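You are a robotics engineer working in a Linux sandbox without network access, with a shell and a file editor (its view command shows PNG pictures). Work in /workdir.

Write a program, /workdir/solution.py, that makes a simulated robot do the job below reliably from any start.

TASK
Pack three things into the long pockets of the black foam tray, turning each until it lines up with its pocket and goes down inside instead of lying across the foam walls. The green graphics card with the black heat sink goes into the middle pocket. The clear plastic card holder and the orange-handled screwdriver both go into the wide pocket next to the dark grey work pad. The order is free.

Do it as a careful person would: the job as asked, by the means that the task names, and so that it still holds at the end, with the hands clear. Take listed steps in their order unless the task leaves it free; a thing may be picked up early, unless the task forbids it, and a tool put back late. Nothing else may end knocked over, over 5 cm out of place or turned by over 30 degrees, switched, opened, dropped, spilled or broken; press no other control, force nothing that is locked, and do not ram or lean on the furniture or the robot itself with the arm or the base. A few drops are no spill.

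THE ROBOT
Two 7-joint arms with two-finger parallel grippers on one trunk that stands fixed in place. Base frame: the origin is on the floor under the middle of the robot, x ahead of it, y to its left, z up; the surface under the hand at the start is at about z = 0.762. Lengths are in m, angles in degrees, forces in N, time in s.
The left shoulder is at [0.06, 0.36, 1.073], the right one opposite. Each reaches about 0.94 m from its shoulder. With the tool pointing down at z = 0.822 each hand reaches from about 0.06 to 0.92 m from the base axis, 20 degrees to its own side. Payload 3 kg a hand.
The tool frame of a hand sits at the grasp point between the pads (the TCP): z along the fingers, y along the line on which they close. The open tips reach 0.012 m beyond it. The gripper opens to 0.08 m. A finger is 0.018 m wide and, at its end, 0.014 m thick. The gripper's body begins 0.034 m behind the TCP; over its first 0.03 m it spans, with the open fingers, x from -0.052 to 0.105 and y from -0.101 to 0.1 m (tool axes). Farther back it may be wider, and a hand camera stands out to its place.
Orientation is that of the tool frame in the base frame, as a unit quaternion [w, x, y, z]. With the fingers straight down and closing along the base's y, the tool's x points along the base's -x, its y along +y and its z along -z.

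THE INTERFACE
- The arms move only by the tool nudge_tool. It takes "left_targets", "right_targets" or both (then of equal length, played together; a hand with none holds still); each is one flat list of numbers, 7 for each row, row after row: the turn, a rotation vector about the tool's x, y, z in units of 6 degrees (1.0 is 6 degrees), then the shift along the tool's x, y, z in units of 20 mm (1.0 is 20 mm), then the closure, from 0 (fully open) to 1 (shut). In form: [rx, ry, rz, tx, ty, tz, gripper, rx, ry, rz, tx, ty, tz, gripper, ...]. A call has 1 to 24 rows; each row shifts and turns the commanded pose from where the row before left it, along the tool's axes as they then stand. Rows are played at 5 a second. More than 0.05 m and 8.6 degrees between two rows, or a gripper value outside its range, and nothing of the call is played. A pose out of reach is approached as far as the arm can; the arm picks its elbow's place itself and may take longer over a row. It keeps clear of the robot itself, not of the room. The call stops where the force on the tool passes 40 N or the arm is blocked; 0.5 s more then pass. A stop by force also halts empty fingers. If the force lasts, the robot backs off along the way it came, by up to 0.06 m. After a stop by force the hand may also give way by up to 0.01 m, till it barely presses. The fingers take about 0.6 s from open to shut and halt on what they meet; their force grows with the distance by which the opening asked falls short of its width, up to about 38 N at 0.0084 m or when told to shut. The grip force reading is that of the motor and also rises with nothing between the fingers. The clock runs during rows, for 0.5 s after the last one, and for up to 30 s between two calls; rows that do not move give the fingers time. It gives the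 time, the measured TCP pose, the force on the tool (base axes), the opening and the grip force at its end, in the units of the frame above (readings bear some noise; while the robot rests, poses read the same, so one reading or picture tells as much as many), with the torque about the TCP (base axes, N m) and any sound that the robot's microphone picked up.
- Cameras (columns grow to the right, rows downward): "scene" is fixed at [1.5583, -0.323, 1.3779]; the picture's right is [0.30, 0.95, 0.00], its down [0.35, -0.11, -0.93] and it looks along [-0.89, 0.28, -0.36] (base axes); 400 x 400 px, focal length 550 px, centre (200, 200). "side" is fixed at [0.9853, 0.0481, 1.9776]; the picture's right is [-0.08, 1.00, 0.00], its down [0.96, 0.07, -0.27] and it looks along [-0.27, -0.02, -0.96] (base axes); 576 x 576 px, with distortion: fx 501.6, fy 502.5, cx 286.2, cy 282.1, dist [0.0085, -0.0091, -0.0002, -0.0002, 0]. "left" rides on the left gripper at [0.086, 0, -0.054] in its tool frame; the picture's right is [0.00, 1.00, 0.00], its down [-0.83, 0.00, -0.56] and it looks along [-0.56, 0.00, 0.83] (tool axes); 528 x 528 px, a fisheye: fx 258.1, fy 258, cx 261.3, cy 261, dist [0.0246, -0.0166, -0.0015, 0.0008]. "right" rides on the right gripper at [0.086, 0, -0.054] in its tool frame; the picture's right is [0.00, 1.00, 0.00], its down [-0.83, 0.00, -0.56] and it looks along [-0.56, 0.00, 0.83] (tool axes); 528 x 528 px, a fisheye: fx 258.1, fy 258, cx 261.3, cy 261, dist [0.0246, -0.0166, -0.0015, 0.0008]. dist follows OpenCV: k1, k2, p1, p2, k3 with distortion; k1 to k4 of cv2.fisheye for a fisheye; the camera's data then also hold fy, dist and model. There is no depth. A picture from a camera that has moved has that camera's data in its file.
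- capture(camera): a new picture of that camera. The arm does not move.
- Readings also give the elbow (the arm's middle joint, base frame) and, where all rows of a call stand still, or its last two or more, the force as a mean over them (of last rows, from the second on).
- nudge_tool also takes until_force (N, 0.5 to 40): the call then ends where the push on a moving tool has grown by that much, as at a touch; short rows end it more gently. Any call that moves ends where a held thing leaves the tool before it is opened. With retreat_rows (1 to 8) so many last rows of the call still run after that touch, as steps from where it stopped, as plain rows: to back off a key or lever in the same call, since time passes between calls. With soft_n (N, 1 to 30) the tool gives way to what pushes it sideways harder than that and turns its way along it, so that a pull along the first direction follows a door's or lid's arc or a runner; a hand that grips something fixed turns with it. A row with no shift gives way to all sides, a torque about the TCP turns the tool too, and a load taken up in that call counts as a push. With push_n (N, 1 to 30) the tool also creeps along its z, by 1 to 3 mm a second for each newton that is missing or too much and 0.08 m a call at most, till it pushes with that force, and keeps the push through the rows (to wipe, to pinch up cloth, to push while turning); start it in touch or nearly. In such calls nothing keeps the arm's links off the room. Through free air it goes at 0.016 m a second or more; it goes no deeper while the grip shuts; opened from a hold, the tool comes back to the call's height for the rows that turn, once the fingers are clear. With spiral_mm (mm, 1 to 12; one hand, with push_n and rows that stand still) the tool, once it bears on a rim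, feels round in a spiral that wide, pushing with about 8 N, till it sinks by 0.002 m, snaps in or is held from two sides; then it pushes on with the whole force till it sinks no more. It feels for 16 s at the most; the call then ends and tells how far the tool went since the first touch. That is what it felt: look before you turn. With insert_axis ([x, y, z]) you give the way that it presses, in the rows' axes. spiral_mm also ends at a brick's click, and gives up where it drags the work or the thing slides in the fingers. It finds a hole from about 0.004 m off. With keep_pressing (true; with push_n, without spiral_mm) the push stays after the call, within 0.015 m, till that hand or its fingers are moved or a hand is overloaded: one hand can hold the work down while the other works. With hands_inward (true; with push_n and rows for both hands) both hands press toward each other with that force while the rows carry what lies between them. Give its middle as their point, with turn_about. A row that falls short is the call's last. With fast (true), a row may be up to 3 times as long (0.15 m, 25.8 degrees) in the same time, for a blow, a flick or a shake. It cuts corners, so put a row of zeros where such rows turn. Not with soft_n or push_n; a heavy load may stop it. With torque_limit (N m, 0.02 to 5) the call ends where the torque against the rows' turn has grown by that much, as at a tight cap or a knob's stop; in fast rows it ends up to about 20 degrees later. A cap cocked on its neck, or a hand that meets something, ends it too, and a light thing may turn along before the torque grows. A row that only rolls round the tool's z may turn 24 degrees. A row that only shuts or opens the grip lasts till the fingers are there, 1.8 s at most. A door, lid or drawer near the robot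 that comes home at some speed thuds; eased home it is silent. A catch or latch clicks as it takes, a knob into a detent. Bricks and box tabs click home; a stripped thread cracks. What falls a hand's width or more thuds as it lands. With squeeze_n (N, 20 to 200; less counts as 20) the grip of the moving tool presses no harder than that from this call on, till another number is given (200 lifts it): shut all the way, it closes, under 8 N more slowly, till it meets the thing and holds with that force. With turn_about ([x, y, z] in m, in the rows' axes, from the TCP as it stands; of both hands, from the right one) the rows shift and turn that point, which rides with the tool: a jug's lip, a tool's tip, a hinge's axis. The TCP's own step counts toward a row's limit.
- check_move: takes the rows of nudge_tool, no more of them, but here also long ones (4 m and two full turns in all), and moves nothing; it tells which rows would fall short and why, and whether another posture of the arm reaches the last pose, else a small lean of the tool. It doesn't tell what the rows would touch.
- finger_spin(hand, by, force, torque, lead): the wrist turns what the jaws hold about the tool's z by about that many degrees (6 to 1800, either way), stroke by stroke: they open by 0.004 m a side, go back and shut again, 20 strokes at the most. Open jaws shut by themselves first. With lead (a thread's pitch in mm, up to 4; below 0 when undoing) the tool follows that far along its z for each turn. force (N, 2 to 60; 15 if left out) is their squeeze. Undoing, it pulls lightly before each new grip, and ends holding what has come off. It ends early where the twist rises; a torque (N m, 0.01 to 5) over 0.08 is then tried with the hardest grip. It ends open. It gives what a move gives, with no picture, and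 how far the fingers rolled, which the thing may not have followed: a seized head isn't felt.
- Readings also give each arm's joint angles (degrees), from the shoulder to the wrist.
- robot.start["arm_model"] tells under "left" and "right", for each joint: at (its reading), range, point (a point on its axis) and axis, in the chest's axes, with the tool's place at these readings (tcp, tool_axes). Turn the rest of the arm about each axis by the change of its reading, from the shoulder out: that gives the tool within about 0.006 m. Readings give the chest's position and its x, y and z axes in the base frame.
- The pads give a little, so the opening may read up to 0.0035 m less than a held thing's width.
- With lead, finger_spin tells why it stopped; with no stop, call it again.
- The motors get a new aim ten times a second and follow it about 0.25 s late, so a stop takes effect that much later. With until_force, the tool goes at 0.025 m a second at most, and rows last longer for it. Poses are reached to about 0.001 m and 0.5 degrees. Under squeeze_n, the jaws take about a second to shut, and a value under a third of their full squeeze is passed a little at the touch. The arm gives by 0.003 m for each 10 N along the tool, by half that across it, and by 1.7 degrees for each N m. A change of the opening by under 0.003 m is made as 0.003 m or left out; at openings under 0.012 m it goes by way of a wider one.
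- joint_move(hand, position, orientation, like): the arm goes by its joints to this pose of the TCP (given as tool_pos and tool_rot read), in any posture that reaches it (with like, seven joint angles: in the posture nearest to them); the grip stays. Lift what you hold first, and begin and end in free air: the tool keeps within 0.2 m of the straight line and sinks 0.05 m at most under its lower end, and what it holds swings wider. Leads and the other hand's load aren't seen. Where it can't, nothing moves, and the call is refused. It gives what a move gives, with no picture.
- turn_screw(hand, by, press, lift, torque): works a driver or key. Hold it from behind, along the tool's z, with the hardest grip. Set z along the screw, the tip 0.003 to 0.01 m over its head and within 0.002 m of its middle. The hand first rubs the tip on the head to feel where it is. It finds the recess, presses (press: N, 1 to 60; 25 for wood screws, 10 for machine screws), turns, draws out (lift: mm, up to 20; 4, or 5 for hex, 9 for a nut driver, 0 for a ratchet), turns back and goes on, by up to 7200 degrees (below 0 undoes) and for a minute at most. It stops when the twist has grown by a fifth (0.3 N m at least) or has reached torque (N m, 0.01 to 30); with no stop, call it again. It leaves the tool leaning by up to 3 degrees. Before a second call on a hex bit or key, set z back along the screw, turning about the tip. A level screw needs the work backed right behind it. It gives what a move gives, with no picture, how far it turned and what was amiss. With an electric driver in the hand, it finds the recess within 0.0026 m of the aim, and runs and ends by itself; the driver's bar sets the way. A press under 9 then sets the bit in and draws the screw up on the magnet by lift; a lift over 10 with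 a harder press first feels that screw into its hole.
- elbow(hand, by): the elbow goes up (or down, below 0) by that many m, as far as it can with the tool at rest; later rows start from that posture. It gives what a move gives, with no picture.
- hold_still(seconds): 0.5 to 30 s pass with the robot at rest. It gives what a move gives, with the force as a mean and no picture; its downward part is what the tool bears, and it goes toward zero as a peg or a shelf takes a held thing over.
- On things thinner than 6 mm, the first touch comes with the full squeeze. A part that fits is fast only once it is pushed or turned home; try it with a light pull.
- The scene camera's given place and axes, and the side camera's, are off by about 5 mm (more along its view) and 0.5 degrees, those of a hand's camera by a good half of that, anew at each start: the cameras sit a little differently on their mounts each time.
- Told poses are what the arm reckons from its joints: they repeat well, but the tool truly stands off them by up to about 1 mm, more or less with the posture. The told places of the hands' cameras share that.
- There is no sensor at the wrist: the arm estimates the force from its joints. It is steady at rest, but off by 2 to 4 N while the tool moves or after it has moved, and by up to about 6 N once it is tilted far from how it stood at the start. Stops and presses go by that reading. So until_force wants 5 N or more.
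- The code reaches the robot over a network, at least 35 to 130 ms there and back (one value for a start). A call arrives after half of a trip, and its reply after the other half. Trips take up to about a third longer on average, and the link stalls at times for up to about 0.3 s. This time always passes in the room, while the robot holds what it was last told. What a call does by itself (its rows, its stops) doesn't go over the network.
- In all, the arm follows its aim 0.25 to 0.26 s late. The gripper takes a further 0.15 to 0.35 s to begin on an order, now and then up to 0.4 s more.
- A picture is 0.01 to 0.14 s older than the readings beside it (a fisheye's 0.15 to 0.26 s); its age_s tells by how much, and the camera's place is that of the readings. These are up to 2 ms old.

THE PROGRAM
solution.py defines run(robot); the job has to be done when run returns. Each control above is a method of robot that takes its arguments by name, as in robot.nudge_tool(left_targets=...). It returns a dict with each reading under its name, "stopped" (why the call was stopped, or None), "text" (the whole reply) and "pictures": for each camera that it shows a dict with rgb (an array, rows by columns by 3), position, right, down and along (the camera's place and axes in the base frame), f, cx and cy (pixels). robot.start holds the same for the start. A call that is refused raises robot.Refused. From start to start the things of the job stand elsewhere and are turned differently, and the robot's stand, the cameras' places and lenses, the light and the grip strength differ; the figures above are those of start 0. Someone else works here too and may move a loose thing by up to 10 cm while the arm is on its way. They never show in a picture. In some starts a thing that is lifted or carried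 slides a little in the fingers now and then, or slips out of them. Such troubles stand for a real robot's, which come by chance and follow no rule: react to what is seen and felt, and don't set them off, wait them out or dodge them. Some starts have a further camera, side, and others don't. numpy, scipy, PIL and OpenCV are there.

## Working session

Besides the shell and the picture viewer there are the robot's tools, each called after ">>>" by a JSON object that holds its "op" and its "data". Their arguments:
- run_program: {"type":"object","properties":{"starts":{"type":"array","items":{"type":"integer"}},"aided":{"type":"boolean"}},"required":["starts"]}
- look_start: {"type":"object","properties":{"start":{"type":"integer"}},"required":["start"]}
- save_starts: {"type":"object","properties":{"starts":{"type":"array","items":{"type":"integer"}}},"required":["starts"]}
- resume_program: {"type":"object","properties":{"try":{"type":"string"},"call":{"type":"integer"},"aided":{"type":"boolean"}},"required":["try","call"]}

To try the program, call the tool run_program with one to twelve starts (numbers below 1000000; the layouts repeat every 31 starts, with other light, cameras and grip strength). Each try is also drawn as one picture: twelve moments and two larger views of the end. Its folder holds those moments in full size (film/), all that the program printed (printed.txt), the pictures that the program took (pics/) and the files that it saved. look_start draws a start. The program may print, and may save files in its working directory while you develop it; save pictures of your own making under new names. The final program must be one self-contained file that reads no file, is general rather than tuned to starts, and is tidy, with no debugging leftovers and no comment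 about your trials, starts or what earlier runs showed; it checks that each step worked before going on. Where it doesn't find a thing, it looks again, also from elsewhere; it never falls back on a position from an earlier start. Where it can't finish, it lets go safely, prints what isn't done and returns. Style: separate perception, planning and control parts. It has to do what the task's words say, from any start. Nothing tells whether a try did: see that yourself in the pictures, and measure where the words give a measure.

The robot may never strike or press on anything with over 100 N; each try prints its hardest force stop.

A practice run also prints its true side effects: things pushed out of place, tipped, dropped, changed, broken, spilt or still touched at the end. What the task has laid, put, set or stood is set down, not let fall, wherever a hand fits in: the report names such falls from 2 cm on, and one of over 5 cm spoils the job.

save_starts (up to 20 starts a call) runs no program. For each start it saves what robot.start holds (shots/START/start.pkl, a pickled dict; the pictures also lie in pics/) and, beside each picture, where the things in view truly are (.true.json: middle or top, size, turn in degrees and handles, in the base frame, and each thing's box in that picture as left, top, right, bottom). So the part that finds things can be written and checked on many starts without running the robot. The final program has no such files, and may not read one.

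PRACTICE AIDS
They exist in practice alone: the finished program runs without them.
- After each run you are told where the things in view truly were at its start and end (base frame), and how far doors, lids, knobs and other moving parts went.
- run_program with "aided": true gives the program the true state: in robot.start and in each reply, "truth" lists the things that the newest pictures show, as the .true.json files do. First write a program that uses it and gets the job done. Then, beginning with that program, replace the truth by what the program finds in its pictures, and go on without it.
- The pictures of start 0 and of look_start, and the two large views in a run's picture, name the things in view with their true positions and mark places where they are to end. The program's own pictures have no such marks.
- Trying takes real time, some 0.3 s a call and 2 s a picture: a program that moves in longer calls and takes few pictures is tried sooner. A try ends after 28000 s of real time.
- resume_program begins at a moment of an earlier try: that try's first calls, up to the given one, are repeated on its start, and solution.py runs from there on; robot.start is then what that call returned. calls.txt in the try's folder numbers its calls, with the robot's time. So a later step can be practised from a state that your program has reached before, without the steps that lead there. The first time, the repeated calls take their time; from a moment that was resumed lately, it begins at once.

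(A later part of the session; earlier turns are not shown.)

```bash
cd /workdir; cat src/a_head.py src/b_shapes.py
```

```text
"""Pack the graphics card, the card holder and the screwdriver into the foam tray.

Parts: shapes (what the things measure), perception (outline matching in the hand cameras),
planning (reach, clearance, grasps, placements) and control (moves, checks, retries).

Poses are 4 x 4 matrices, in m. Once the tray is found, all is reckoned in the tray frame: its
origin lies on the floor under the middle of the wide pocket's bench-side end, x runs along the
pockets, y points toward the work pad and z up.
"""
import contextlib
import copy
import functools
import itertools
from dataclasses import dataclass, replace

import cv2
import numpy as np
from scipy.spatial import cKDTree
from scipy.spatial.transform import Rotation

RANDOM = np.random.default_rng(0)


# ======================================================================================
# Poses
# ======================================================================================

def shift(x=0.0, y=0.0, z=0.0):
    pose = np.eye(4)
    pose[:3, 3] = x, y, z
    return pose


def turn(axes, degrees):
    rotations = Rotation.from_euler(axes, degrees, degrees=True).as_matrix()
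    return compose(rotations, np.zeros(rotations.shape[:-1]))


def compose(rotations, positions):
    poses = np.zeros(np.shape(positions)[:-1] + (4, 4))
    poses[..., :3, :3], poses[..., :3, 3], poses[..., 3, 3] = rotations, positions, 1.0
    return poses


def apply(poses, points):
    """The points (k, 3) as each of the poses (..., 4, 4) carries them: (..., k, 3)."""
    return points @ np.swapaxes(poses[..., :3, :3], -1, -2) + poses[..., None, :3, 3]


def rotation_between(a, b):
    """Rotation vector, in the outer frame, that turns the poses a into the poses b."""
    return Rotation.from_matrix(b[..., :3, :3] @ np.swapaxes(a[..., :3, :3], -1, -2)).as_rotvec()


def degrees_between(a, b):
    return np.degrees(np.linalg.norm(rotation_between(a, b), axis=-1))


def distance_between(a, b):
    return np.linalg.norm(a[..., :3, 3] - b[..., :3, 3], axis=-1)


def heading(pose):
    """Direction of the pose's x axis seen from above, in degrees."""
    return np.degrees(np.arctan2(pose[..., 1, 0], pose[..., 0, 0]))


def tilt(poses):
    """By how many degrees tools point away from straight down."""
    return np.degrees(np.arccos(np.clip(-poses[..., 2, 2], -1, 1)))


def blend(a, b, shares):
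    """Poses on the straight way from a to b."""
    shares = np.reshape(shares, (-1, 1))
    return compose(Rotation.from_rotvec(shares * rotation_between(a, b)).as_matrix() @ a[..., :3, :3],
                   a[..., :3, 3] + shares * (b - a)[..., :3, 3])


def raised(poses, by):
    poses = np.array(poses)
    poses[..., 2, 3] += by
    return poses


def wrapped(angle):
    return (angle + np.pi) % (2 * np.pi) - np.pi


inverse = np.linalg.inv
ABOUT = turn("z", 180)
DOWN = turn("y", 180)  # fingers straight down, camera on the -x side


# ======================================================================================
# Shapes
# ======================================================================================

BENCH_TOP, POCKET_FLOOR, FOAM_TOP = 0.762, 0.777, 0.8556
PAD_UNDERSIDE, PAD_TOP = 0.835, 0.8575  # the work pad is a slab that stands out over the pallet
POCKET_LENGTH = 0.537
WIDE_POCKET, MIDDLE_POCKET = (-0.0485, 0.0485), (-0.196, -0.090)
BENCH = (-0.342, -0.063), (-0.129, 0.95)
FOAM = (-0.03, 0.565), (-0.307, 0.106)
WORK_AREA = (-0.4, 0.38), (-0.26, 0.75)  # where the things are looked for

# The work station as blocks (x span, y span, top, turn); later ones replace earlier ones.
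STATION = [((-0.063, 0.7), (-0.9, 1.2), 0.765, 0),  # conveyor
           (*BENCH, BENCH_TOP, 0),
           ((-0.045, 0.58), (-0.32, 0.65), POCKET_FLOOR, 0),  # pallet
           (*FOAM, FOAM_TOP, 0),
           ((0.0, POCKET_LENGTH), WIDE_POCKET, POCKET_FLOOR, 0),
           ((0.0, POCKET_LENGTH), MIDDLE_POCKET, POCKET_FLOOR, 0),
           ((0.304, 0.387), WIDE_POCKET, 0.802, 0),  # fan, stored at the wide pocket's far end
           ((0.387, POCKET_LENGTH), WIDE_POCKET, FOAM_TOP, 0),  # hard disk, which leans there
           ((-0.033, 0.58), (0.095, 0.635), PAD_TOP, 0),  # work pad, with room for its rim
           ((0.0, 0.6), (0.635, 1.2), 0.9, 0),  # parts bins
           ((0.085, 0.5), (0.167, 0.55), 1.04, 3),  # computer case
           ((0.015, 0.375), (-0.30, -0.257), 0.98, 0),  # its side panel, which leans outward
           ((0.015, 0.375), (-0.30, -0.269), 1.095, 0),
           ((0.52, 0.7), (-0.9, 1.2), 1.3, 0)]  # room for the shelves behind the conveyor

OPEN = 0.08
CAMERA_PLACE, CAMERA_AXIS = np.array([0.086, 0.0, -0.054]), np.array([-0.562, 0.0, 0.827])
# Blocks of the gripper in the tool frame: its body, a bracket and the camera.
HAND_BLOCKS = [((-0.016, 0.016), (-0.098, 0.098), (-0.040, -0.034)),
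               ((-0.020, 0.020), (-0.102, 0.102), (-0.115, -0.040)),
               ((-0.052, -0.020), (-0.018, 0.018), (-0.082, -0.045)),
               ((0.070, 0.105), (-0.016, 0.016), (-0.085, -0.050))]
# Sections of a finger: z, and how far its inner and outer sides lie outside the opening.
FINGER = np.array([(0.012, 0.0, 0.0145), (-0.005, 0.0, 0.015), (-0.022, 0.016, 0.026), (-0.035, 0.008, 0.026)])


def steps(span, spacing):
    return np.linspace(*span, 1 + int(np.ceil(abs(span[1] - span[0]) / spacing)))


def block(xs, ys, zs, spacing, faces=False):
    """Points on the edges of a block, or all over its faces."""
    points = np.array(list(itertools.product(*(steps(span, spacing) for span in (xs, ys, zs)))))
    at_ends = np.isclose(points[:, :, None], np.array([xs, ys, zs])).any(2).sum(1)
    return points[at_ends >= (1 if faces else 2)]


def finger_sections(width):
    """Corners of the fingers' sections: (finger, section, corner, 3)."""
    return np.array([[[(x, side * (width / 2 + y), z) for x in (-0.009, 0.009) for y in ys]
                      for z, *ys in FINGER] for side in (-1, 1)])


HAND_BODY = np.vstack([block(*spans, 0.01) for spans in HAND_BLOCKS[:1] + HAND_BLOCKS[2:]]
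                      + [block(*HAND_BLOCKS[1], 0.015)])


def finger_points(width):
    """The corners of the fingers' sections, and points all along their outer edges."""
    zs = np.linspace(FINGER[0, 0], FINGER[2, 0], 14)
    outer = width / 2 + np.interp(-zs, -FINGER[:, 0], FINGER[:, 2])
    return np.vstack([finger_sections(width).reshape(-1, 3)]
                     + [np.c_[np.full(len(zs), x), side * outer, zs] for x in (-0.009, 0.009) for side in (-1, 1)])


def hand_points(width):
    return np.vstack([HAND_BODY, finger_points(width)])


# Cues are made of the logarithms of red, green and blue, so that steps in them do not depend on
# the camera's brightness or colour cast. A step of 1 is a clear edge.
CUES = {"pale": lambda r, g, b: np.minimum(r, b + 0.1) / 0.12,
        "clear": lambda r, g, b: ((r + b) / 2 - 0.7 * g) / 0.05,
        "dark": lambda r, g, b: -g / 0.3,
        "green": lambda r, g, b: (g - 0.8 * r - 0.2 * b) / 0.15,
        "foam": lambda r, g, b: (r - 0.5 * g) / 0.15,
        "gold": lambda r, g, b: (r - b) / 0.5,
        "blue": lambda r, g, b: (b - 0.4 * r - 0.6 * g) / 0.3,
        "orange": lambda r, g, b: np.clip(np.minimum(r - g - 0.15, g - b) / 0.15, 0, 3),
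        "any": lambda r, g, b: (r + 3 * g + b) / 1.0}


class Outline:
    """Points on the edges that a thing shows, each with its outward direction and its cue."""

    def __init__(self, spacing, share_needed=0.85):
        self.spacing = spacing
        self.share_needed = share_needed  # of the points that must be in view for a full score
        self.points, self.normals, self.tangents = np.zeros((3, 0, 3), np.float32)
        self.depths, self.cues = np.zeros(0, np.float32), np.zeros(0, str)

    def line(self, cue, a, b, normal, depth=1.0):
        """An edge from a to b; the cue is higher for as far as `depth` inside it."""
        count = max(1, round(np.linalg.norm(np.subtract(b, a)) / self.spacing))
        along = (np.arange(count)[:, None] + 0.5) / count
        self.points = np.float32([*self.points, *(a + along * np.subtract(b, a))])
        self.normals = np.float32([*self.normals] + [np.divide(normal, np.linalg.norm(normal))] * count)
        self.tangents = np.float32([*self.tangents] + [np.subtract(b, a)] * count)
        self.depths = np.float32([*self.depths] + [depth] * count)
        self.cues = np.append(self.cues, [cue] * count)
        return self

    def box(self, cue, xs, ys, z, depth=None, hole=False):
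        """The four edges of a level rectangle."""
        sign = -1 if hole else 1
        depth = min(np.ptp(xs), np.ptp(ys)) / 2 if depth is None else depth
        for end, side in enumerate((-sign, sign)):
            self.line(cue, (xs[end], ys[0], z), (xs[end], ys[1], z), (side, 0, 0), depth)
            self.line(cue, (xs[0], ys[end], z), (xs[1], ys[end], z), (0, side, 0), depth)
        return self

    def from_close_by(self, eye):
        """The outline for an eye near this point: its normals square to the rays, hidden points no flaw."""
        outline = copy.copy(self)
        across = np.cross(self.tangents, self.points - eye)
        across *= np.sign((across * self.normals).sum(1, keepdims=True))
        outline.normals = np.float32(across / (np.linalg.norm(across, axis=1, keepdims=True) + 1e-12))
        outline.share_needed = 0
        return outline

    def as_seen(self, poses):
        """For poses of the thing in a camera's frame: those of the outline, and how much each counts."""
        return poses, 1.0


class RoundOutline(Outline):
    """That of a thing which is round about its x axis: it turns to face the camera."""

    def as_seen(self, poses):
        axis, ray = poses[:, :3, 0], poses[:, :3, 3]
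        side = np.cross(axis, ray) * np.where((axis * ray).sum(1, keepdims=True) < 0, -1, 1)
        across = np.linalg.norm(side, axis=1, keepdims=True) + 1e-9
        poses[:, :3, 1], poses[:, :3, 2] = side / across, np.cross(axis, side / across)
        return poses, np.minimum(1, 1.8 * across / np.linalg.norm(ray, axis=1, keepdims=True))


def fingers_outline():
    """The open fingers, as their own camera sees them."""
    outline = Outline(0.002, share_needed=0)
    outline.line("any", (0.0164, -0.025, -0.0341), (0.0164, 0.025, -0.0341), (0, 0, 1))
    for s in (-1, 1):
        for cue, a, b, normal, depth in (
                ("dark", (0.009, 0.05, 0.0105), (0.009, 0.05, -0.0045), (0, 1, 0), 0.004),
                ("dark", (0.007, 0.05, -0.0052), (-0.008, 0.0495, -0.0052), (0, 1, -1), 0.004),
                ("any", (0.009, 0.0553, 0.0105), (0.009, 0.0553, -0.0045), (0, 1, 0), 0.002),
                ("any", (0.009, 0.041, 0.0105), (0.009, 0.055, 0.0105), (0, 0, 1), 1),
                ("any", (0.0105, 0.056, -0.0065), (0.0105, 0.0664, -0.022), (0, 0.83, 0.56), 1),
                ("any", (0.0105, 0.0664, -0.023), (0.0105, 0.0664, -0.032), (0, 1, 0), 1),
                ("any", (-0.0105, 0.0495, -0.006), (-0.0105, 0.057, -0.019), (0, -0.83, -0.56), 1)):
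            a, b, normal = np.multiply([a, b, normal], (1, s, 1))
            outline.line(cue, a + (-0.0016, 0, 0.0009), b + (-0.0016, 0, 0.0009), normal, depth)
    return outline


def rims_outline(xs):
    """A stretch of the long rims of both pockets."""
    outline = Outline(0.004)
    for y, inward in zip(WIDE_POCKET + MIDDLE_POCKET, itertools.cycle((1, -1))):
        outline.line("foam", (xs[0], y, FOAM_TOP), (xs[1], y, FOAM_TOP), (0, inward, 0), 0.02)
    return outline


def tray_outline():
    outline = Outline(0.015, share_needed=0)
    for ys in (WIDE_POCKET, MIDDLE_POCKET):
        outline.box("foam", (0, POCKET_LENGTH), ys, FOAM_TOP, depth=0.02, hole=True)
        outline.line("foam", (0, ys[0], FOAM_TOP), (0, ys[1], FOAM_TOP), (1, 0, 0), 0.015)
    outline.line("foam", (-0.03, -0.26, FOAM_TOP), (-0.03, 0.05, FOAM_TOP), (-1, 0, 0), 0.015)
    outline.line("foam", (0, -0.245, FOAM_TOP), (0.15, -0.245, FOAM_TOP), (0, -1, 0), 0.02)
    outline.line("green", (-0.03, 0.12, PAD_TOP), (-0.03, 0.4, PAD_TOP), (1, 0, 0), 0.003)
    return outline.line("green", (0, 0.11, PAD_TOP), (0.4, 0.11, PAD_TOP), (0, 1, 0), 0.008)


@dataclass(eq=False)
class Grasp:
    pose: np.ndarray  # of the tool, in the thing's frame
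    squared: np.ndarray  # the same once the closing fingers have centred the thing and turned it square
    width: float
    opening: float
    cost: float


def grasp_at(place, lean, width, opening, cost, roll=0, skew=0, aside=0.0, rise=0.0):
    """A grasp from above that closes along the place's y axis and leans about that axis."""
    tool = shift(z=rise) @ turn("y", lean) @ DOWN
    askew = shift(y=aside) @ turn("z", skew) @ turn("x", roll)
    return Grasp(place @ askew @ tool, place @ tool, width, opening, cost)


@dataclass(eq=False)
class Thing:
    """A thing of the job. Its x axis runs along its length."""
    name: str
    pocket: tuple
    outline: Outline
    skin: np.ndarray  # points all over it
    middle: np.ndarray  # of its mass
    rests: list  # its poses on a level surface at z = 0, the usual one first, then upside down
    grasps: list
    sure_score: float  # from which a fit is believed where the thing was not expected
    blind_side: float = 0.0  # cost of having the camera toward its +x end or, below 0, its -x end
    swing: float = 0.0  # by how many degrees it may be let turn between the pads
    wobble: float = 0.0  # by how many degrees it may sit askew between them
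    held_outline: Outline = None  # the fine lines that a clear thing shows from between the fingers

    def __post_init__(self):
        self.skin = self.skin[np.argsort(self.skin[:, 0])]
        self.points, self.corners = self.thinned(0.011), self.thinned(0.035)
        self.rests = [shift(z=-apply(rest, self.skin)[:, 2].min()) @ rest for rest in self.rests]
        self.grasps = [grasp for grasp in self.grasps if self.clears_hand(grasp)]
        self.grasps = [replace(grasp, pose=grasp.pose @ about, squared=grasp.squared @ about,
                               cost=grasp.cost + max(0, self.blind_side * np.sign((grasp.squared @ about)[0, 0])))
                       for grasp in self.grasps for about in (np.eye(4), ABOUT)]

    @property
    def is_round(self):
        return isinstance(self.outline, RoundOutline)

    def thinned(self, spacing):
        """Its outermost points, and others at about the given spacing."""
        outermost = (self.skin @ np.array(list(itertools.product((-1, -0.1, 0.1, 1), repeat=3))).T).argmax(0)
        others = np.unique(np.round(self.skin / spacing), axis=0, return_index=True)[1]
        return self.skin[np.union1d(outermost, others)]

    def rest_for(self, held):
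        """The flat rest in which the thing is best laid down when it is held at this pose in the tool."""
        return min(range(len(self.rests[:2])), key=lambda number: tilt(self.rests[number] @ inverse(held)))

    def clears_hand(self, grasp):
        points = apply(inverse(grasp.pose), self.skin)
        return not any(((points > low - 0.002) & (points < high + 0.002)).all(1).any()
                       for low, high in np.transpose(HAND_BLOCKS, (0, 2, 1)))


def graphics_card():
    sink = (-0.014, 0.060), (-0.026, 0.020)
    outline = Outline(0.005).box("dark", *sink, 0.013)
    outline.box("gold", (-0.030, 0.050), (-0.042, -0.034), 0.002)
    outline.box("blue", (-0.076, -0.062), (-0.0205, 0.0075), 0.013)
    outline.line("any", (-0.075, 0.027, 0.002), (0.078, 0.027, 0.002), (0, 1, 0), 0.003)
    outline.line("any", (0.078, -0.034, 0.002), (0.078, 0.027, 0.002), (1, 0, 0), 0.003)
    outline.line("any", (-0.075, -0.034, 0.002), (-0.032, -0.034, 0.002), (0, -1, 0))
    outline.line("pale", (-0.0775, -0.0425, 0.015), (-0.0775, 0.0425, 0.015), (-1, 0, 0), 0)
    skin = np.vstack([block(*spans, 0.003, faces=True) for spans in (
        ((-0.078, 0.078), (-0.034, 0.027), (0, 0.003)), ((-0.03, 0.05), (-0.042, -0.034), (0, 0.003)),
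        (*sink, (0.003, 0.014)), ((-0.079, -0.077), (-0.0425, 0.0425), (0, 0.015)))])
    grasps = [grasp_at(shift(x, -0.003, 0.0172 + abs(lean) * 1e-4), lean, 0.046, 0.062,
                       abs(x - 0.025) / 0.05 + (lean / 20) ** 2 + abs(roll) / 5, roll)
              for x in (0.005, 0.025, 0.045) for lean in range(-32, 33, 8) for roll in (-6, 0, 6)]
    return Thing("graphics card", MIDDLE_POCKET, outline, skin, np.array([0.005, -0.003, 0.006]),
                 [np.eye(4)], grasps, 0.48, blind_side=1.0)


def card_holder():
    """A plate with a rim, and a V-shaped spring strip that stands out over one side."""
    plate, strip = ((-0.0685, 0.0685), (-0.012, 0.0355)), (-0.0392, -0.019)
    tip, ends = (-0.038, 0.044), ((0.033, 0.031), (0.033, 0.005))
    outline = Outline(0.005).box("pale", *plate, 0.0095, depth=0.0007)
    outline.line("pale", (0.031, -0.012, 0.0095), (0.031, 0.0355, 0.0095), (1, 0, 0), 0)
    held_outline = Outline(0.005)
    for y, side in zip(plate[1], (-1, 1)):  # both flanks of the rim and of two ribs, and the feet of the walls
        held_outline.box("clear", (-0.0673, 0.0688), (-0.0113, 0.0348), 0.0095, depth=0, hole=side < 0)
        held_outline.line("clear", (-0.0673, y, 0.0015), (0.0688, y, 0.0015), (0, side, -1), 0.01)
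        for x in (-0.031, 0.0305):
            held_outline.line("clear", (x, -0.0113, 0.0095), (x, 0.0348, 0.0095), (side, 0, 0), 0)
    for edges, cue in ((outline, "pale"), (held_outline, "clear")):
        edges.line(cue, (strip[0], *tip), (strip[1], *tip), (0, -1, 0))
        for xs in ((-0.0535, -0.04), (0.04, 0.0535)):
            edges.box(cue, xs, (-0.002, 0.0255), 0.002, hole=True)
        for (x, side), end in itertools.product(zip(strip, (-1, 1)), ends):
            edges.line(cue, (x, *tip), (x, *end), (side, 0, 0), 0.01)
    skin = np.vstack([block(*plate, (0, 0.01), 0.003, faces=True)]
                     + [np.linspace((x, *tip), (x, *end), 25) for x in steps(strip, 0.003) for end in ends])
    upturned, on_edge = turn("YX", (13, -170)), turn("x", -93)
    by_strip, by_plate, over = (0.02, 0.045), (0.0475, 0.068), turn("x", 180)
    ways = [(shift(-0.029, -0.008, 0.035) @ turn("z", 90), range(-56, 41, 8), by_strip, 0.0),
            (shift(0.012, 0.012, 0.015), range(-40, 41, 8), by_plate, 0.4),
            (shift(0.0, 0.012, 0.002) @ over, range(-40, 41, 8), by_plate, 0.4),
            (shift(-0.029, -0.018, 0.036) @ turn("ZY", (90, -90)), range(-32, 33, 16), by_strip, 1.0),
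            (shift(-0.029, -0.026, 0.0305) @ turn("ZY", (90, -165)), range(-8, 33, 8), (0.02, 0.038), 2.0)]
    for end, side in itertools.product((-1, 1), (np.eye(4), over)):
        ways.append((shift(0.055 * end, 0.012, 0.005) @ side @ turn("y", 40 * end), (-25, 0, 25), by_plate, 4.0))
    grasps = [grasp_at(place, lean, *jaws, cost + (lean / 25) ** 2 + (roll / 5.5) ** 2, roll)
              for place, leans, jaws, cost in ways for lean in leans for roll in (-13, -6, 0, 6, 13)]
    return Thing("card holder", WIDE_POCKET, outline, skin, np.array([0.0, 0.01, 0.008]),
                 [np.eye(4), upturned, on_edge], grasps, 0.6, wobble=2.5, held_outline=held_outline)


def screwdriver():
    """Its origin is the middle of the handle, its x axis points to the tip."""
    profile = ((-0.055, 0.0115), (-0.053, 0.0135), (-0.043, 0.0158), (-0.015, 0.016), (0.005, 0.015),
               (0.023, 0.0128), (0.043, 0.0135), (0.053, 0.0135), (0.054, 0.003), (0.187, 0.003))
    outline = RoundOutline(0.004)
    for s in (-1, 1):
        for (x0, r0), (x1, r1) in zip(profile[1:5], profile[2:6]):
            outline.line("orange", (x0, s * r0, 0), (x1, s * r1, 0), (0, s, 0), 0.006)
        outline.line("orange", (0.043, s * 0.0135, 0), (0.052, s * 0.0135, 0), (0, s, 0), 0.01)
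        outline.line("orange", (-0.055, s * 0.011, -0.006), (-0.055, 0, -0.0125), (-1, 0, -0.5), 0.01)
        outline.line("orange", (0.053, s * 0.011, 0.007), (0.053, 0, 0.013), (1, 0, 0.5), 0.004)
        outline.line("orange", (0.042, s * 0.01, -0.007), (0.042, 0, -0.0125), (-1, 0, 0), 0.004)
    for x, s in zip((0.06, 0.085, 0.11, 0.135, 0.16), itertools.cycle((-1, 1))):
        outline.line("any", (x, s * 0.003, 0), (x + 0.016, s * 0.003, 0), (0, s, 0), 0.003)
    xs = steps((-0.055, 0.187), 0.003)
    skin = np.array([(x, r * np.cos(a), r * np.sin(a)) for x, r in zip(xs, np.interp(xs, *zip(*profile)))
                     for a in np.radians(np.arange(0, 360, 30 if r > 0.005 else 90))])
    grasps = [grasp_at(shift(x), -lean, 0.031, opening,
                       cost + tightness + (lean / 45) ** 2 + (skew / 9) ** 2 + (roll / 8) ** 2,
                       roll, skew, aside, rise=0.003 + 0.0004 * abs(roll))
              for x, cost in ((-0.042, 3.0), (-0.037, 1.2), (-0.032, 0.5), (-0.012, 0.0))
              for lean in (0, 15, 30, 38, 45, 52) for skew in (-8, 0, 4, 8, 12) for roll in (-13, -8, 0, 4, 8, 13)
              for opening, aside, tightness in ((0.06, 0.0, 0.0), (0.043, 0.0, 0.85), (0.043, -0.003, 3.0))]
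    return Thing("screwdriver", WIDE_POCKET, outline, skin, np.array([0.015, 0.0, 0.0]), [turn("y", 2.5)],
                 grasps, 0.55, blind_side=-8.0, swing=40.0, wobble=10.0)


MARGINS = np.array([-0.003, 0.001, 0.002, 0.003, 0.005, 0.008, 0.016])
SHRUNK, TIGHT, WIDENED, ROOMY = 0, 1, 4, 5  # indices of margins


class Terrain:
    """A height map of the station and of things on it, widened sideways by each of the margins."""
    CELL, CORNER, SIZE = 0.001, np.array([-0.42, -0.42]), (1050, 1400)
    UNIT = np.float32(0.00002)  # of the heights, which are kept as whole numbers to save memory

    def __init__(self, things=()):
        heights, piled = np.zeros((2, *self.SIZE), np.uint16)
        for xs, ys, top, yaw in STATION:
            corners = apply(turn("z", yaw), np.array([(x, y, 0) for x in xs for y in ys]))[[0, 1, 3, 2]]
            cells = (corners[:, :2] - self.CORNER) / self.CELL - 0.5
            cv2.fillConvexPoly(heights, np.int32(np.round(16 * cells[:, ::-1])), round(top / self.UNIT), shift=4)
        for thing, pose in things:
            points = apply(pose, thing.skin)
            np.maximum.at(piled.ravel(), self.cells(points), np.uint16(np.clip(points[:, 2], 0, 1.3) / self.UNIT))
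        heights = np.maximum(heights, cv2.dilate(piled, np.ones((4, 4), np.uint8)))
        squares = [np.ones((2 * round(abs(margin) / self.CELL) + 1,) * 2, np.uint8) for margin in MARGINS]
        self.layers = [(cv2.dilate if margin > 0 else cv2.erode)(heights, square).ravel()
                       for margin, square in zip(MARGINS, squares)]

    def cells(self, points):
        rows, columns = (np.clip(((points[..., i] - self.CORNER[i]) / self.CELL).astype(np.int32),
                                 0, self.SIZE[i] - 1) for i in range(2))
        return rows * self.SIZE[1] + columns

    def above(self, points, margin):
        """How high each point lies over the terrain."""
        return points[..., 2] - self.UNIT * self.layers[margin][self.cells(points)]

    def lay(self, poses, points):
        """The poses, raised or lowered till the points just touch the terrain; low ones may reach under the pad."""
        points = apply(poses, points)
        heights, tops = points[..., 2], points[..., 2] - self.above(points, SHRUNK)
        on_pad = abs(tops - PAD_TOP) < self.UNIT
        rise = (np.where(on_pad, POCKET_FLOOR, tops) - heights).max(-1)
        fits_under = ~(on_pad & (heights + np.maximum(rise, 0)[..., None] > PAD_UNDERSIDE)).any(-1)
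        return raised(poses, np.where(fits_under, rise, (tops - heights).max(-1)))

    def gaps(self, points):
        """How far sets of points (..., k, 3) can sink, for each margin from TIGHT on."""
        cells, heights = self.cells(points), np.float32(points[..., 2])
        return np.stack([(heights - self.UNIT * layer[cells]).min(-1) for layer in self.layers[TIGHT:]], -1)

    def room(self, poses, points):
        """The gaps under the points (k, 3) as each of the poses (..., 4, 4) carries them."""
        parts = np.array_split(np.float32(poses).reshape(-1, 4, 4), 1 + poses.size * len(points) // 2_000_000)
        gaps = np.vstack([self.gaps(apply(part, np.float32(points))) for part in parts])
        return gaps.reshape(poses.shape[:-2] + gaps.shape[1:])

    def hides(self, eyes, points, margin=SHRUNK):
        """Whether the terrain hides each of the points (k, 3) from each of the eyes (n, 3)."""
        return np.any([self.above(points + share * (eyes[:, None] - points), margin) < 0
                       for share in np.linspace(0.02, 0.9, 45)], 0)


BARE_STATION = Terrain()
TRAY = tray_outline()
```

```bash
cd /workdir; cat src/c_perc.py
```

```text
# ======================================================================================
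# Perception
# ======================================================================================
# Outlines are projected into the pictures and scored, from -1 to 1, by the steps of their cues.

TRAY_SEEN, HELD_SEEN = 0.35, 0.25  # scores from which a fit is believed
BENEFIT_OF_DOUBT = 0.15  # by so much a thing may score less where it is likely to be
LEVEL = [(0, 0)]  # pitches and rolls at which a lying thing is looked for
SLANTS = LEVEL + [slant for slant in itertools.product((-55, -35, -17, 0, 17, 35, 55), (-30, 0, 30)) if any(slant)]
# Ways in which a thing may have moved between the pads.
SLIDES = np.array([shift(x, 0, z) for x in steps((-0.02, 0.02), 0.002) for z in steps((-0.008, 0.024), 0.002)])
SLIDES = (SLIDES[:, None] @ turn("yx", list(itertools.product(range(-40, 41, 5), (-3.5, 0, 3.5))))).reshape(-1, 4, 4)


class View:
    """One picture of a fisheye hand camera, with the camera's and the tool's poses."""

    def __init__(self, picture, camera, tool, width):
        self.picture, self.camera, self.tool, self.width = picture, camera, tool, width
        self.logs = np.log(picture["rgb"].astype(np.float32) + 8.0).transpose(2, 0, 1)
        self.cues_used, self.blurred = [], {}  # the pictures of the cues last asked for, by their blur
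        rows, columns = self.logs.shape[1:]
        self.clear = np.zeros((rows, columns), np.uint8)
        cv2.circle(self.clear, (round(picture["cx"]), round(picture["cy"])), int(0.535 * columns), 1, -1)
        self.clear[[0, -1]] = 0

    def mask(self, points):
        """Leave out what a solid with these corners (tool frame) hides."""
        pixels = self.pixels(apply(inverse(self.camera) @ self.tool, points))
        hull = cv2.convexHull(pixels.round().astype(np.int32))
        cv2.fillConvexPoly(self.clear, hull, 0)
        cv2.polylines(self.clear, [hull], True, 0, 9)
        self.blurred.clear()

    def mask_held(self, points):
        """Leave out what a long thing with these points (tool frame, in order along it) hides."""
        for part in np.array_split(points, 10):
            self.mask(part)

    def mask_hand(self):
        """Leave out what the gripper hides."""
        rim = np.array([(0.019, y, -0.035) for y in np.linspace(-0.12, 0.12, 25)])
        rows, columns = self.clear.shape
        body = np.vstack([self.pixels(apply(inverse(self.camera) @ self.tool, rim)),
                          [(2 * columns, rows), (-columns, rows)]])
        cv2.fillPoly(self.clear, [body.round().astype(np.int32)], 0)
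        self.clear = cv2.erode(self.clear, np.ones((9, 9), np.uint8))
        for sections in finger_sections(self.width):
            for part in np.hstack([sections[1:], sections[:-1]]):
                self.mask(part)
        return self

    def pixels(self, points):
        """Pixels of points given in the camera's frame."""
        x, y, z = (points[..., i].astype(np.float32) for i in range(3))
        radius = np.sqrt(x * x + y * y) + np.float32(1e-9)
        angle = np.arctan2(radius, z)
        k1, k2, k3, k4 = (float(k) for k in self.picture["dist"])
        a2 = np.minimum(angle * angle, 2.0)
        gain = angle * (1 + a2 * (k1 + a2 * (k2 + a2 * (k3 + a2 * k4)))) / radius
        return np.stack([float(self.picture["f"]) * gain * x + float(self.picture["cx"]),
                         float(self.picture["fy"]) * gain * y + float(self.picture["cy"])], -1)

    def sample(self, points, cues, blur):
        """Values of the cues at points (n, k, 3) of the camera's frame; NaN where hidden."""
        blur = 2.0 ** (np.round(2 * np.log2(np.clip(blur, 0.7, 8.0))) / 2)
        if not set(cues) <= set(self.cues_used):
            self.cues_used, self.blurred = sorted(set(cues)), {}
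        if blur not in self.blurred:
            layers = [cv2.GaussianBlur(CUES[cue](*self.logs), (0, 0), blur) for cue in self.cues_used]
            self.blurred[blur] = np.vstack(np.where(self.clear, layers, np.nan))
        pixels, rows = self.pixels(points), len(self.clear)
        pixels[..., 1] = np.clip(pixels[..., 1], 0, rows - 1) + rows * np.searchsorted(self.cues_used, cues)
        return cv2.remap(self.blurred[blur], pixels, None, cv2.INTER_LINEAR, borderValue=np.nan)

    def cue_at(self, points, cue):
        return self.sample(apply(inverse(self.camera), points)[:, None], [cue], 0.7)[:, 0]

    def commands(self, points, terrain):
        """Which of the points are in plain view: in the picture, unhidden, near and seen from above."""
        eye = self.camera[:3, 3]
        ranges = np.linalg.norm(eye - points, axis=1)
        plain = (ranges < 0.75) & (eye[2] - points[:, 2] > 0.45 * ranges)
        if plain.any():
            near = points[plain]
            plain[plain] = np.isfinite(self.cue_at(near, "pale")) & ~terrain.hides(eye[None], near)[0]
        return plain

    def responses(self, outline, poses, scale, every=1):
        """How well each edge point shows (-1 to 1, NaN if hidden) for each pose, at a scale in m."""
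        points, normals, depths, cues = (values[::every] for values in
                                         (outline.points, outline.normals, outline.depths, outline.cues))
        seen, weights = outline.as_seen(np.float32(inverse(self.camera) @ poses))
        distance = np.linalg.norm(apply(seen, outline.points.mean(0, keepdims=True)), axis=-1).mean()
        scale, blur = np.float32(scale), 0.5 * scale * self.picture["f"] / distance
        inside, outside = points - np.minimum(scale, depths[:, None]) * normals, points + scale * normals
        step = self.sample(apply(seen, inside), cues, blur) - self.sample(apply(seen, outside), cues, blur)
        step = step / np.sqrt(1 + step * step)
        return weights * np.where(cues == "any", 1.4 * np.abs(step) - 0.4, step)


def match(outline, views, poses, scale, every=1):
    """Score of each pose: the mean response of the edge points, with hidden ones counting little."""
    scores = []
    for part in np.array_split(poses, 1 + len(poses) * len(outline.points) // (100_000 * every)):
        responses = np.hstack([view.responses(outline, part, scale, every) for view in views])
        shown = np.isfinite(responses).sum(1)
        total = responses.shape[1]
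        counted = np.maximum(0.75 * shown + 0.25 * total, outline.share_needed * total / len(views))
        scores.append(np.nansum(responses, 1) / counted)
    return np.concatenate(scores)


def refine(outline, views, pose, spread, scales, settle=None, count=120):
    """Improve a pose by the cross-entropy method; gives the pose and its score.

    spread: how far it may be off along x, y, z (m) and about them (degrees); zeros stay fixed.
    settle: gives for trial poses those that are possible instead, and how unlikely they are."""
    spread = np.r_[spread[:3], np.radians(spread[3:])]
    mean, cover = np.zeros(6), np.eye(6)

    def tried(trials):
        moves = trials * spread
        poses = compose(Rotation.from_rotvec(moves[:, 3:]).as_matrix() @ pose[:3, :3], pose[:3, 3] + moves[:, :3])
        poses, doubts = settle(poses, moves[:, 2]) if settle else (poses, 0.0)
        return poses, doubts + 0.001 * (trials ** 2).sum(1)

    for scale in np.repeat(scales, 4):
        trials = mean + RANDOM.standard_normal((count, 6)) @ np.linalg.cholesky(cover).T
        poses, doubts = tried(trials)
        best = trials[np.argsort(doubts - match(outline, views, poses, scale))[:count // 8]]
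        cover = 0.3 * cover + 0.7 * (best - mean).T @ (best - mean) / len(best) + 1e-5 * np.eye(6)
        mean = best.mean(0)
    poses, _ = tried(np.array([mean, best[0]]))
    scores = match(outline, views, poses, scales[-1])
    return poses[scores.argmax()], scores.max()


def sweep(outline, views, batches, scale, keep):
    """The best few of many poses, no two of them alike. The poses come in batches, all much the same."""
    poses = np.vstack([batch[np.argsort(-match(outline, views, batch, scale, every=5))[:max(300, len(batch) // 20)]]
                       for batch in batches])
    poses = poses[np.argsort(-match(outline, views, poses, scale))[:max(300, len(poses) // 20)]]
    found = []
    while len(poses) and len(found) < keep:
        found.append(poses[0])
        poses = poses[(distance_between(poses[0], poses) > 2 * scale) | (degrees_between(poses[0], poses) > 25)]
    return found


def grid(xs, ys, spacing, z=0.0):
    return np.array(list(itertools.product(steps(xs, spacing), steps(ys, spacing), [z])))


def pose_grid(places, attitude, yaws):
    """The attitude, turned by each of the yaws, at each of the places (n, 3)."""
    turned = np.float32(turn("z", yaws[:, None]) @ attitude)
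    poses = np.repeat(turned[None], len(places), 0)
    poses[..., :3, 3] += places[:, None]
    return poses.reshape(-1, 4, 4)


def scales_for(views, point, coarsest):
    """Scales from the coarsest down to the finest that the views resolve at that point."""
    finest = 1.8 * min(np.linalg.norm(view.camera[:3, 3] - point) / view.picture["f"] for view in views)
    return np.geomspace(max(coarsest, finest), max(finest, 0.001), 4)


def find_mount(picture, told_mount):
    """Where a hand's camera sits on the tool, from how it sees its open fingers."""
    view = View(picture, told_mount, np.eye(4), OPEN)
    fingers, score = refine(fingers_outline(), [view], np.eye(4), (0.003, 0.003, 0.003, 0, 0, 0),
                            (0.003, 0.002, 0.001, 0.0006))
    return inverse(fingers) @ told_mount if score > 0.3 else told_mount


def find_tray(views):
    """The tray's pose anywhere in front of the robot, or None."""
    poses = pose_grid(grid((0.35, 1.0), (-0.5, 0.4), 0.015), np.eye(4), np.arange(-90, 91, 3))
    fits = [refine(TRAY, views, pose, (0.008, 0.008, 0, 0, 0, 1.5), (0.008, 0.004, 0.002))
            for pose in sweep(TRAY, views, [poses], 0.011, 8)]
    pose, score = max(fits, key=lambda fit: fit[1])
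    return pose if score > TRAY_SEEN else None


def tray_offset(view):
    """Where a close view shows the tray, which is known to some millimetres; or None."""
    pose, score = refine(TRAY, [view], np.eye(4), (0.006, 0.006, 0, 0, 0, 0.6), (0.009, 0.0033, 0.0012))
    return pose if score > TRAY_SEEN else None


def rims_offset(view):
    """How far aside a view from just above a pocket shows its rims to lie; 0 if it does not tell."""
    eye = view.camera[:3, 3]
    rims = rims_outline(np.clip(eye[0] + np.array([-0.12, 0.12]), 0.005, POCKET_LENGTH))
    offsets = steps((-0.007, 0.007), 0.00025)
    responses = view.responses(rims, compose(np.eye(3), offsets[:, None] * (0, 1, 0)), 0.0012)
    shown = np.isfinite(responses).all(0)
    if shown.sum() < 12:
        return 0.0
    scores = np.average(responses[:, shown], 1, 1 / ((rims.points[shown] - eye) ** 2).sum(1) ** 2)
    if scores.max() < TRAY_SEEN:
        return 0.0
    return np.average(offsets, weights=np.maximum(0, scores - 0.8 * scores.max()))


def find_clutter(view):
    """Points of the pockets' floors on which something lies: those that show dark or not green."""
    floor = np.vstack([grid((0.007, POCKET_LENGTH - 0.007), (low + 0.007, high - 0.007), 0.003, POCKET_FLOOR)
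                       for low, high in (WIDE_POCKET, MIDDLE_POCKET)])
    floor = floor[~BARE_STATION.hides(view.camera[None, :3, 3], floor + (0, 0, 0.002), WIDENED)[0]]
    foam = grid((0.0, 0.3), (MIDDLE_POCKET[1] + 0.01, WIDE_POCKET[0] - 0.01), 0.01, FOAM_TOP)
    darkness = view.cue_at(floor, "dark")
    return floor[(view.cue_at(floor, "green") < np.nanmedian(view.cue_at(foam, "green")) + 0.7)
                 | (darkness > np.nanmedian(darkness) + 1.7)]


def without_roll(pose, up):
    """The pose of a round thing, turned about its x axis till its z axis is nearest to `up`."""
    _, y, z = up @ pose[:3, :3]
    return pose @ turn("x", np.degrees(np.arctan2(-y, z)))


def fit_lying(thing, views, terrain, pose, tilt_spread=0.0, reach=0.006):
    """Fit a thing that lies on the terrain near the given pose; gives its pose and score."""
    def settle(poses, offsets):
        poses = raised(terrain.lay(poses, thing.points), abs(offsets))
        heights = apply(poses, thing.middle[None])[:, 0, 2]
        return poses, 4 * np.minimum(heights - heights.min(), 0.03)

    spread = (reach, reach, tilt_spread / 4000, tilt_spread, tilt_spread, 5)
    pose, score = refine(thing.outline, views, pose, spread, scales_for(views, pose[:3, 3], 0.7 * reach), settle)
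    return without_roll(pose, np.array([0, 0, 1])) if thing.is_round else pose, score


def level(thing, pose):
    """The resting pose that is nearest to the given one."""
    rest = max(thing.rests, key=lambda rest: rest[2, :3] @ pose[2, :3])
    return compose(turn("z", heading(pose @ inverse(rest)))[:3, :3] @ rest[:3, :3], pose[:3, 3])


def best_fit(thing, views, terrain, guesses):
    """The best fit from some guesses; the thing lies level and upright unless else fits clearly better."""
    def merit(fit):
        poses = np.array([fit[0], terrain.lay(raised(level(thing, fit[0]), 0.1), thing.points)])
        height, level_height = apply(poses, thing.middle[None])[:, 0, 2]
        return fit[1] - 0.05 * (fit[0][2, 2] < 0.5) - np.clip(8 * (height - level_height), 0, 0.2)

    if not guesses:
        return None, 0.0
    fits = [fit_lying(thing, views, terrain, level(thing, guess)) for guess in guesses]
    fits.sort(key=merit, reverse=True)
    starts = [pose for pose, _ in fits[:2]]
    starts += [guess for guess in guesses if degrees_between(guess, level(thing, guess)) > 5]
    slanted = max((fit_lying(thing, views, terrain, pose, 9) for pose in starts), key=merit)
    return slanted if merit(slanted) > merit(fits[0]) + 0.06 else fits[0]


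def lying_poses(thing, terrain, places, rest, slants):
    """Poses of a thing on the terrain at these places; slanted ones only where they lie lower than level ones."""
    def laid(slant, start):
        attitude = shift(z=start) @ turn("YX", slant) @ shift(*-apply(rest, thing.middle[None])[0]) @ rest
        poses = terrain.lay(pose_grid(places, attitude, np.arange(0, 360, 9)), np.float32(thing.corners))
        return poses, apply(poses, np.float32(thing.middle[None]))[:, 0, 2]

    highest = laid((0, 0), 0.1)[1] + 0.0001 if len(slants) > 1 else np.inf
    return np.vstack([poses[heights <= highest] for poses, heights in (laid(slant, 0.0) for slant in slants)])


def guess_lying(thing, views, terrain, xs, ys, slants):
    """Search a stretch of the terrain for a thing; gives the likeliest poses, roughly."""
    places = grid(np.clip(xs, *WORK_AREA[0]), np.clip(ys, *WORK_AREA[1]), 0.008)
    places[:, 2] = -terrain.above(places, SHRUNK)
    places = places[(places[:, 2] > BENCH_TOP - 0.01) & (places[:, 2] < PAD_TOP + 0.01)]
    places = places[np.any([view.commands(places + (0, 0, 0.02), terrain) for view in views], 0)]
    if not len(places):
        return []
    parts, guesses = np.array_split(RANDOM.permutation(places), 1 + len(places) // 250), []
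    for rest in thing.rests:
        batches = (lying_poses(thing, terrain, part, rest, slants) for part in parts)
        guesses += sweep(thing.outline, views, batches, 0.005, 6 if rest is thing.rests[0] else 3)
    return [pose.astype(float) for pose in guesses]


def fit_held(thing, view, held):
    """Fit a thing between the fingers, where it had the pose `held` (tool frame); gives its pose and score.

    It can slide along the pads and turn between them, but only wobble a little in other ways."""
    in_tool = copy.copy(view)
    in_tool.camera = inverse(view.tool) @ view.camera
    outline = thing.outline
    if thing.held_outline:
        outline = thing.held_outline.from_close_by((inverse(held) @ in_tool.camera)[:3, 3])

    def fit(start, slide, degrees):
        def about_pads(poses, _):
            return compose(poses[:, :3, :3] @ start[:3, :3].T, poses[:, :3, 3] - start[:3, 3]) @ start, 0.0

        skew = min(degrees / 2, thing.wobble)
        return refine(outline, [in_tool], start, (slide, 0.0004, slide, skew, degrees, skew),
                      scales_for([in_tool], start[:3, 3], 1.3 * slide), about_pads)

    fits = [fit(held, *leeway) for leeway in ((0.0006, 1), (0.003, 6), (0.006, 20))]
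    if thing.held_outline:  # fine lines guide a fit only from near by
        fits += [fit(start, 0.002, 5) for start in sweep(outline, [in_tool], [SLIDES @ held], 0.002, 8)]
    pose, score = max(fits, key=lambda found: found[1] + 0.05 * (found is fits[0]))
    return without_roll(pose, held[:3, 2]) if thing.is_round else pose, score


def lies_in_the_open(thing, pose):
    """Whether the thing lies flat, its usual side up, and outside the tray."""
    in_tray = all(low < value < high for value, (low, high) in zip(pose[:2, 3], FOAM))
    return pose[2, :3] @ thing.rests[0][2, :3] > 0.97 and not in_tray


def is_packed(thing, pose):
    """Whether all of the thing lies inside its pocket, under the foam's top."""
    points = apply(pose, thing.points)
    low, high = (0, thing.pocket[0], 0), (POCKET_LENGTH, thing.pocket[1], FOAM_TOP - 0.008)
    return bool(((points > np.subtract(low, 0.008)) & (points < np.add(high, 0.008))).all())
```

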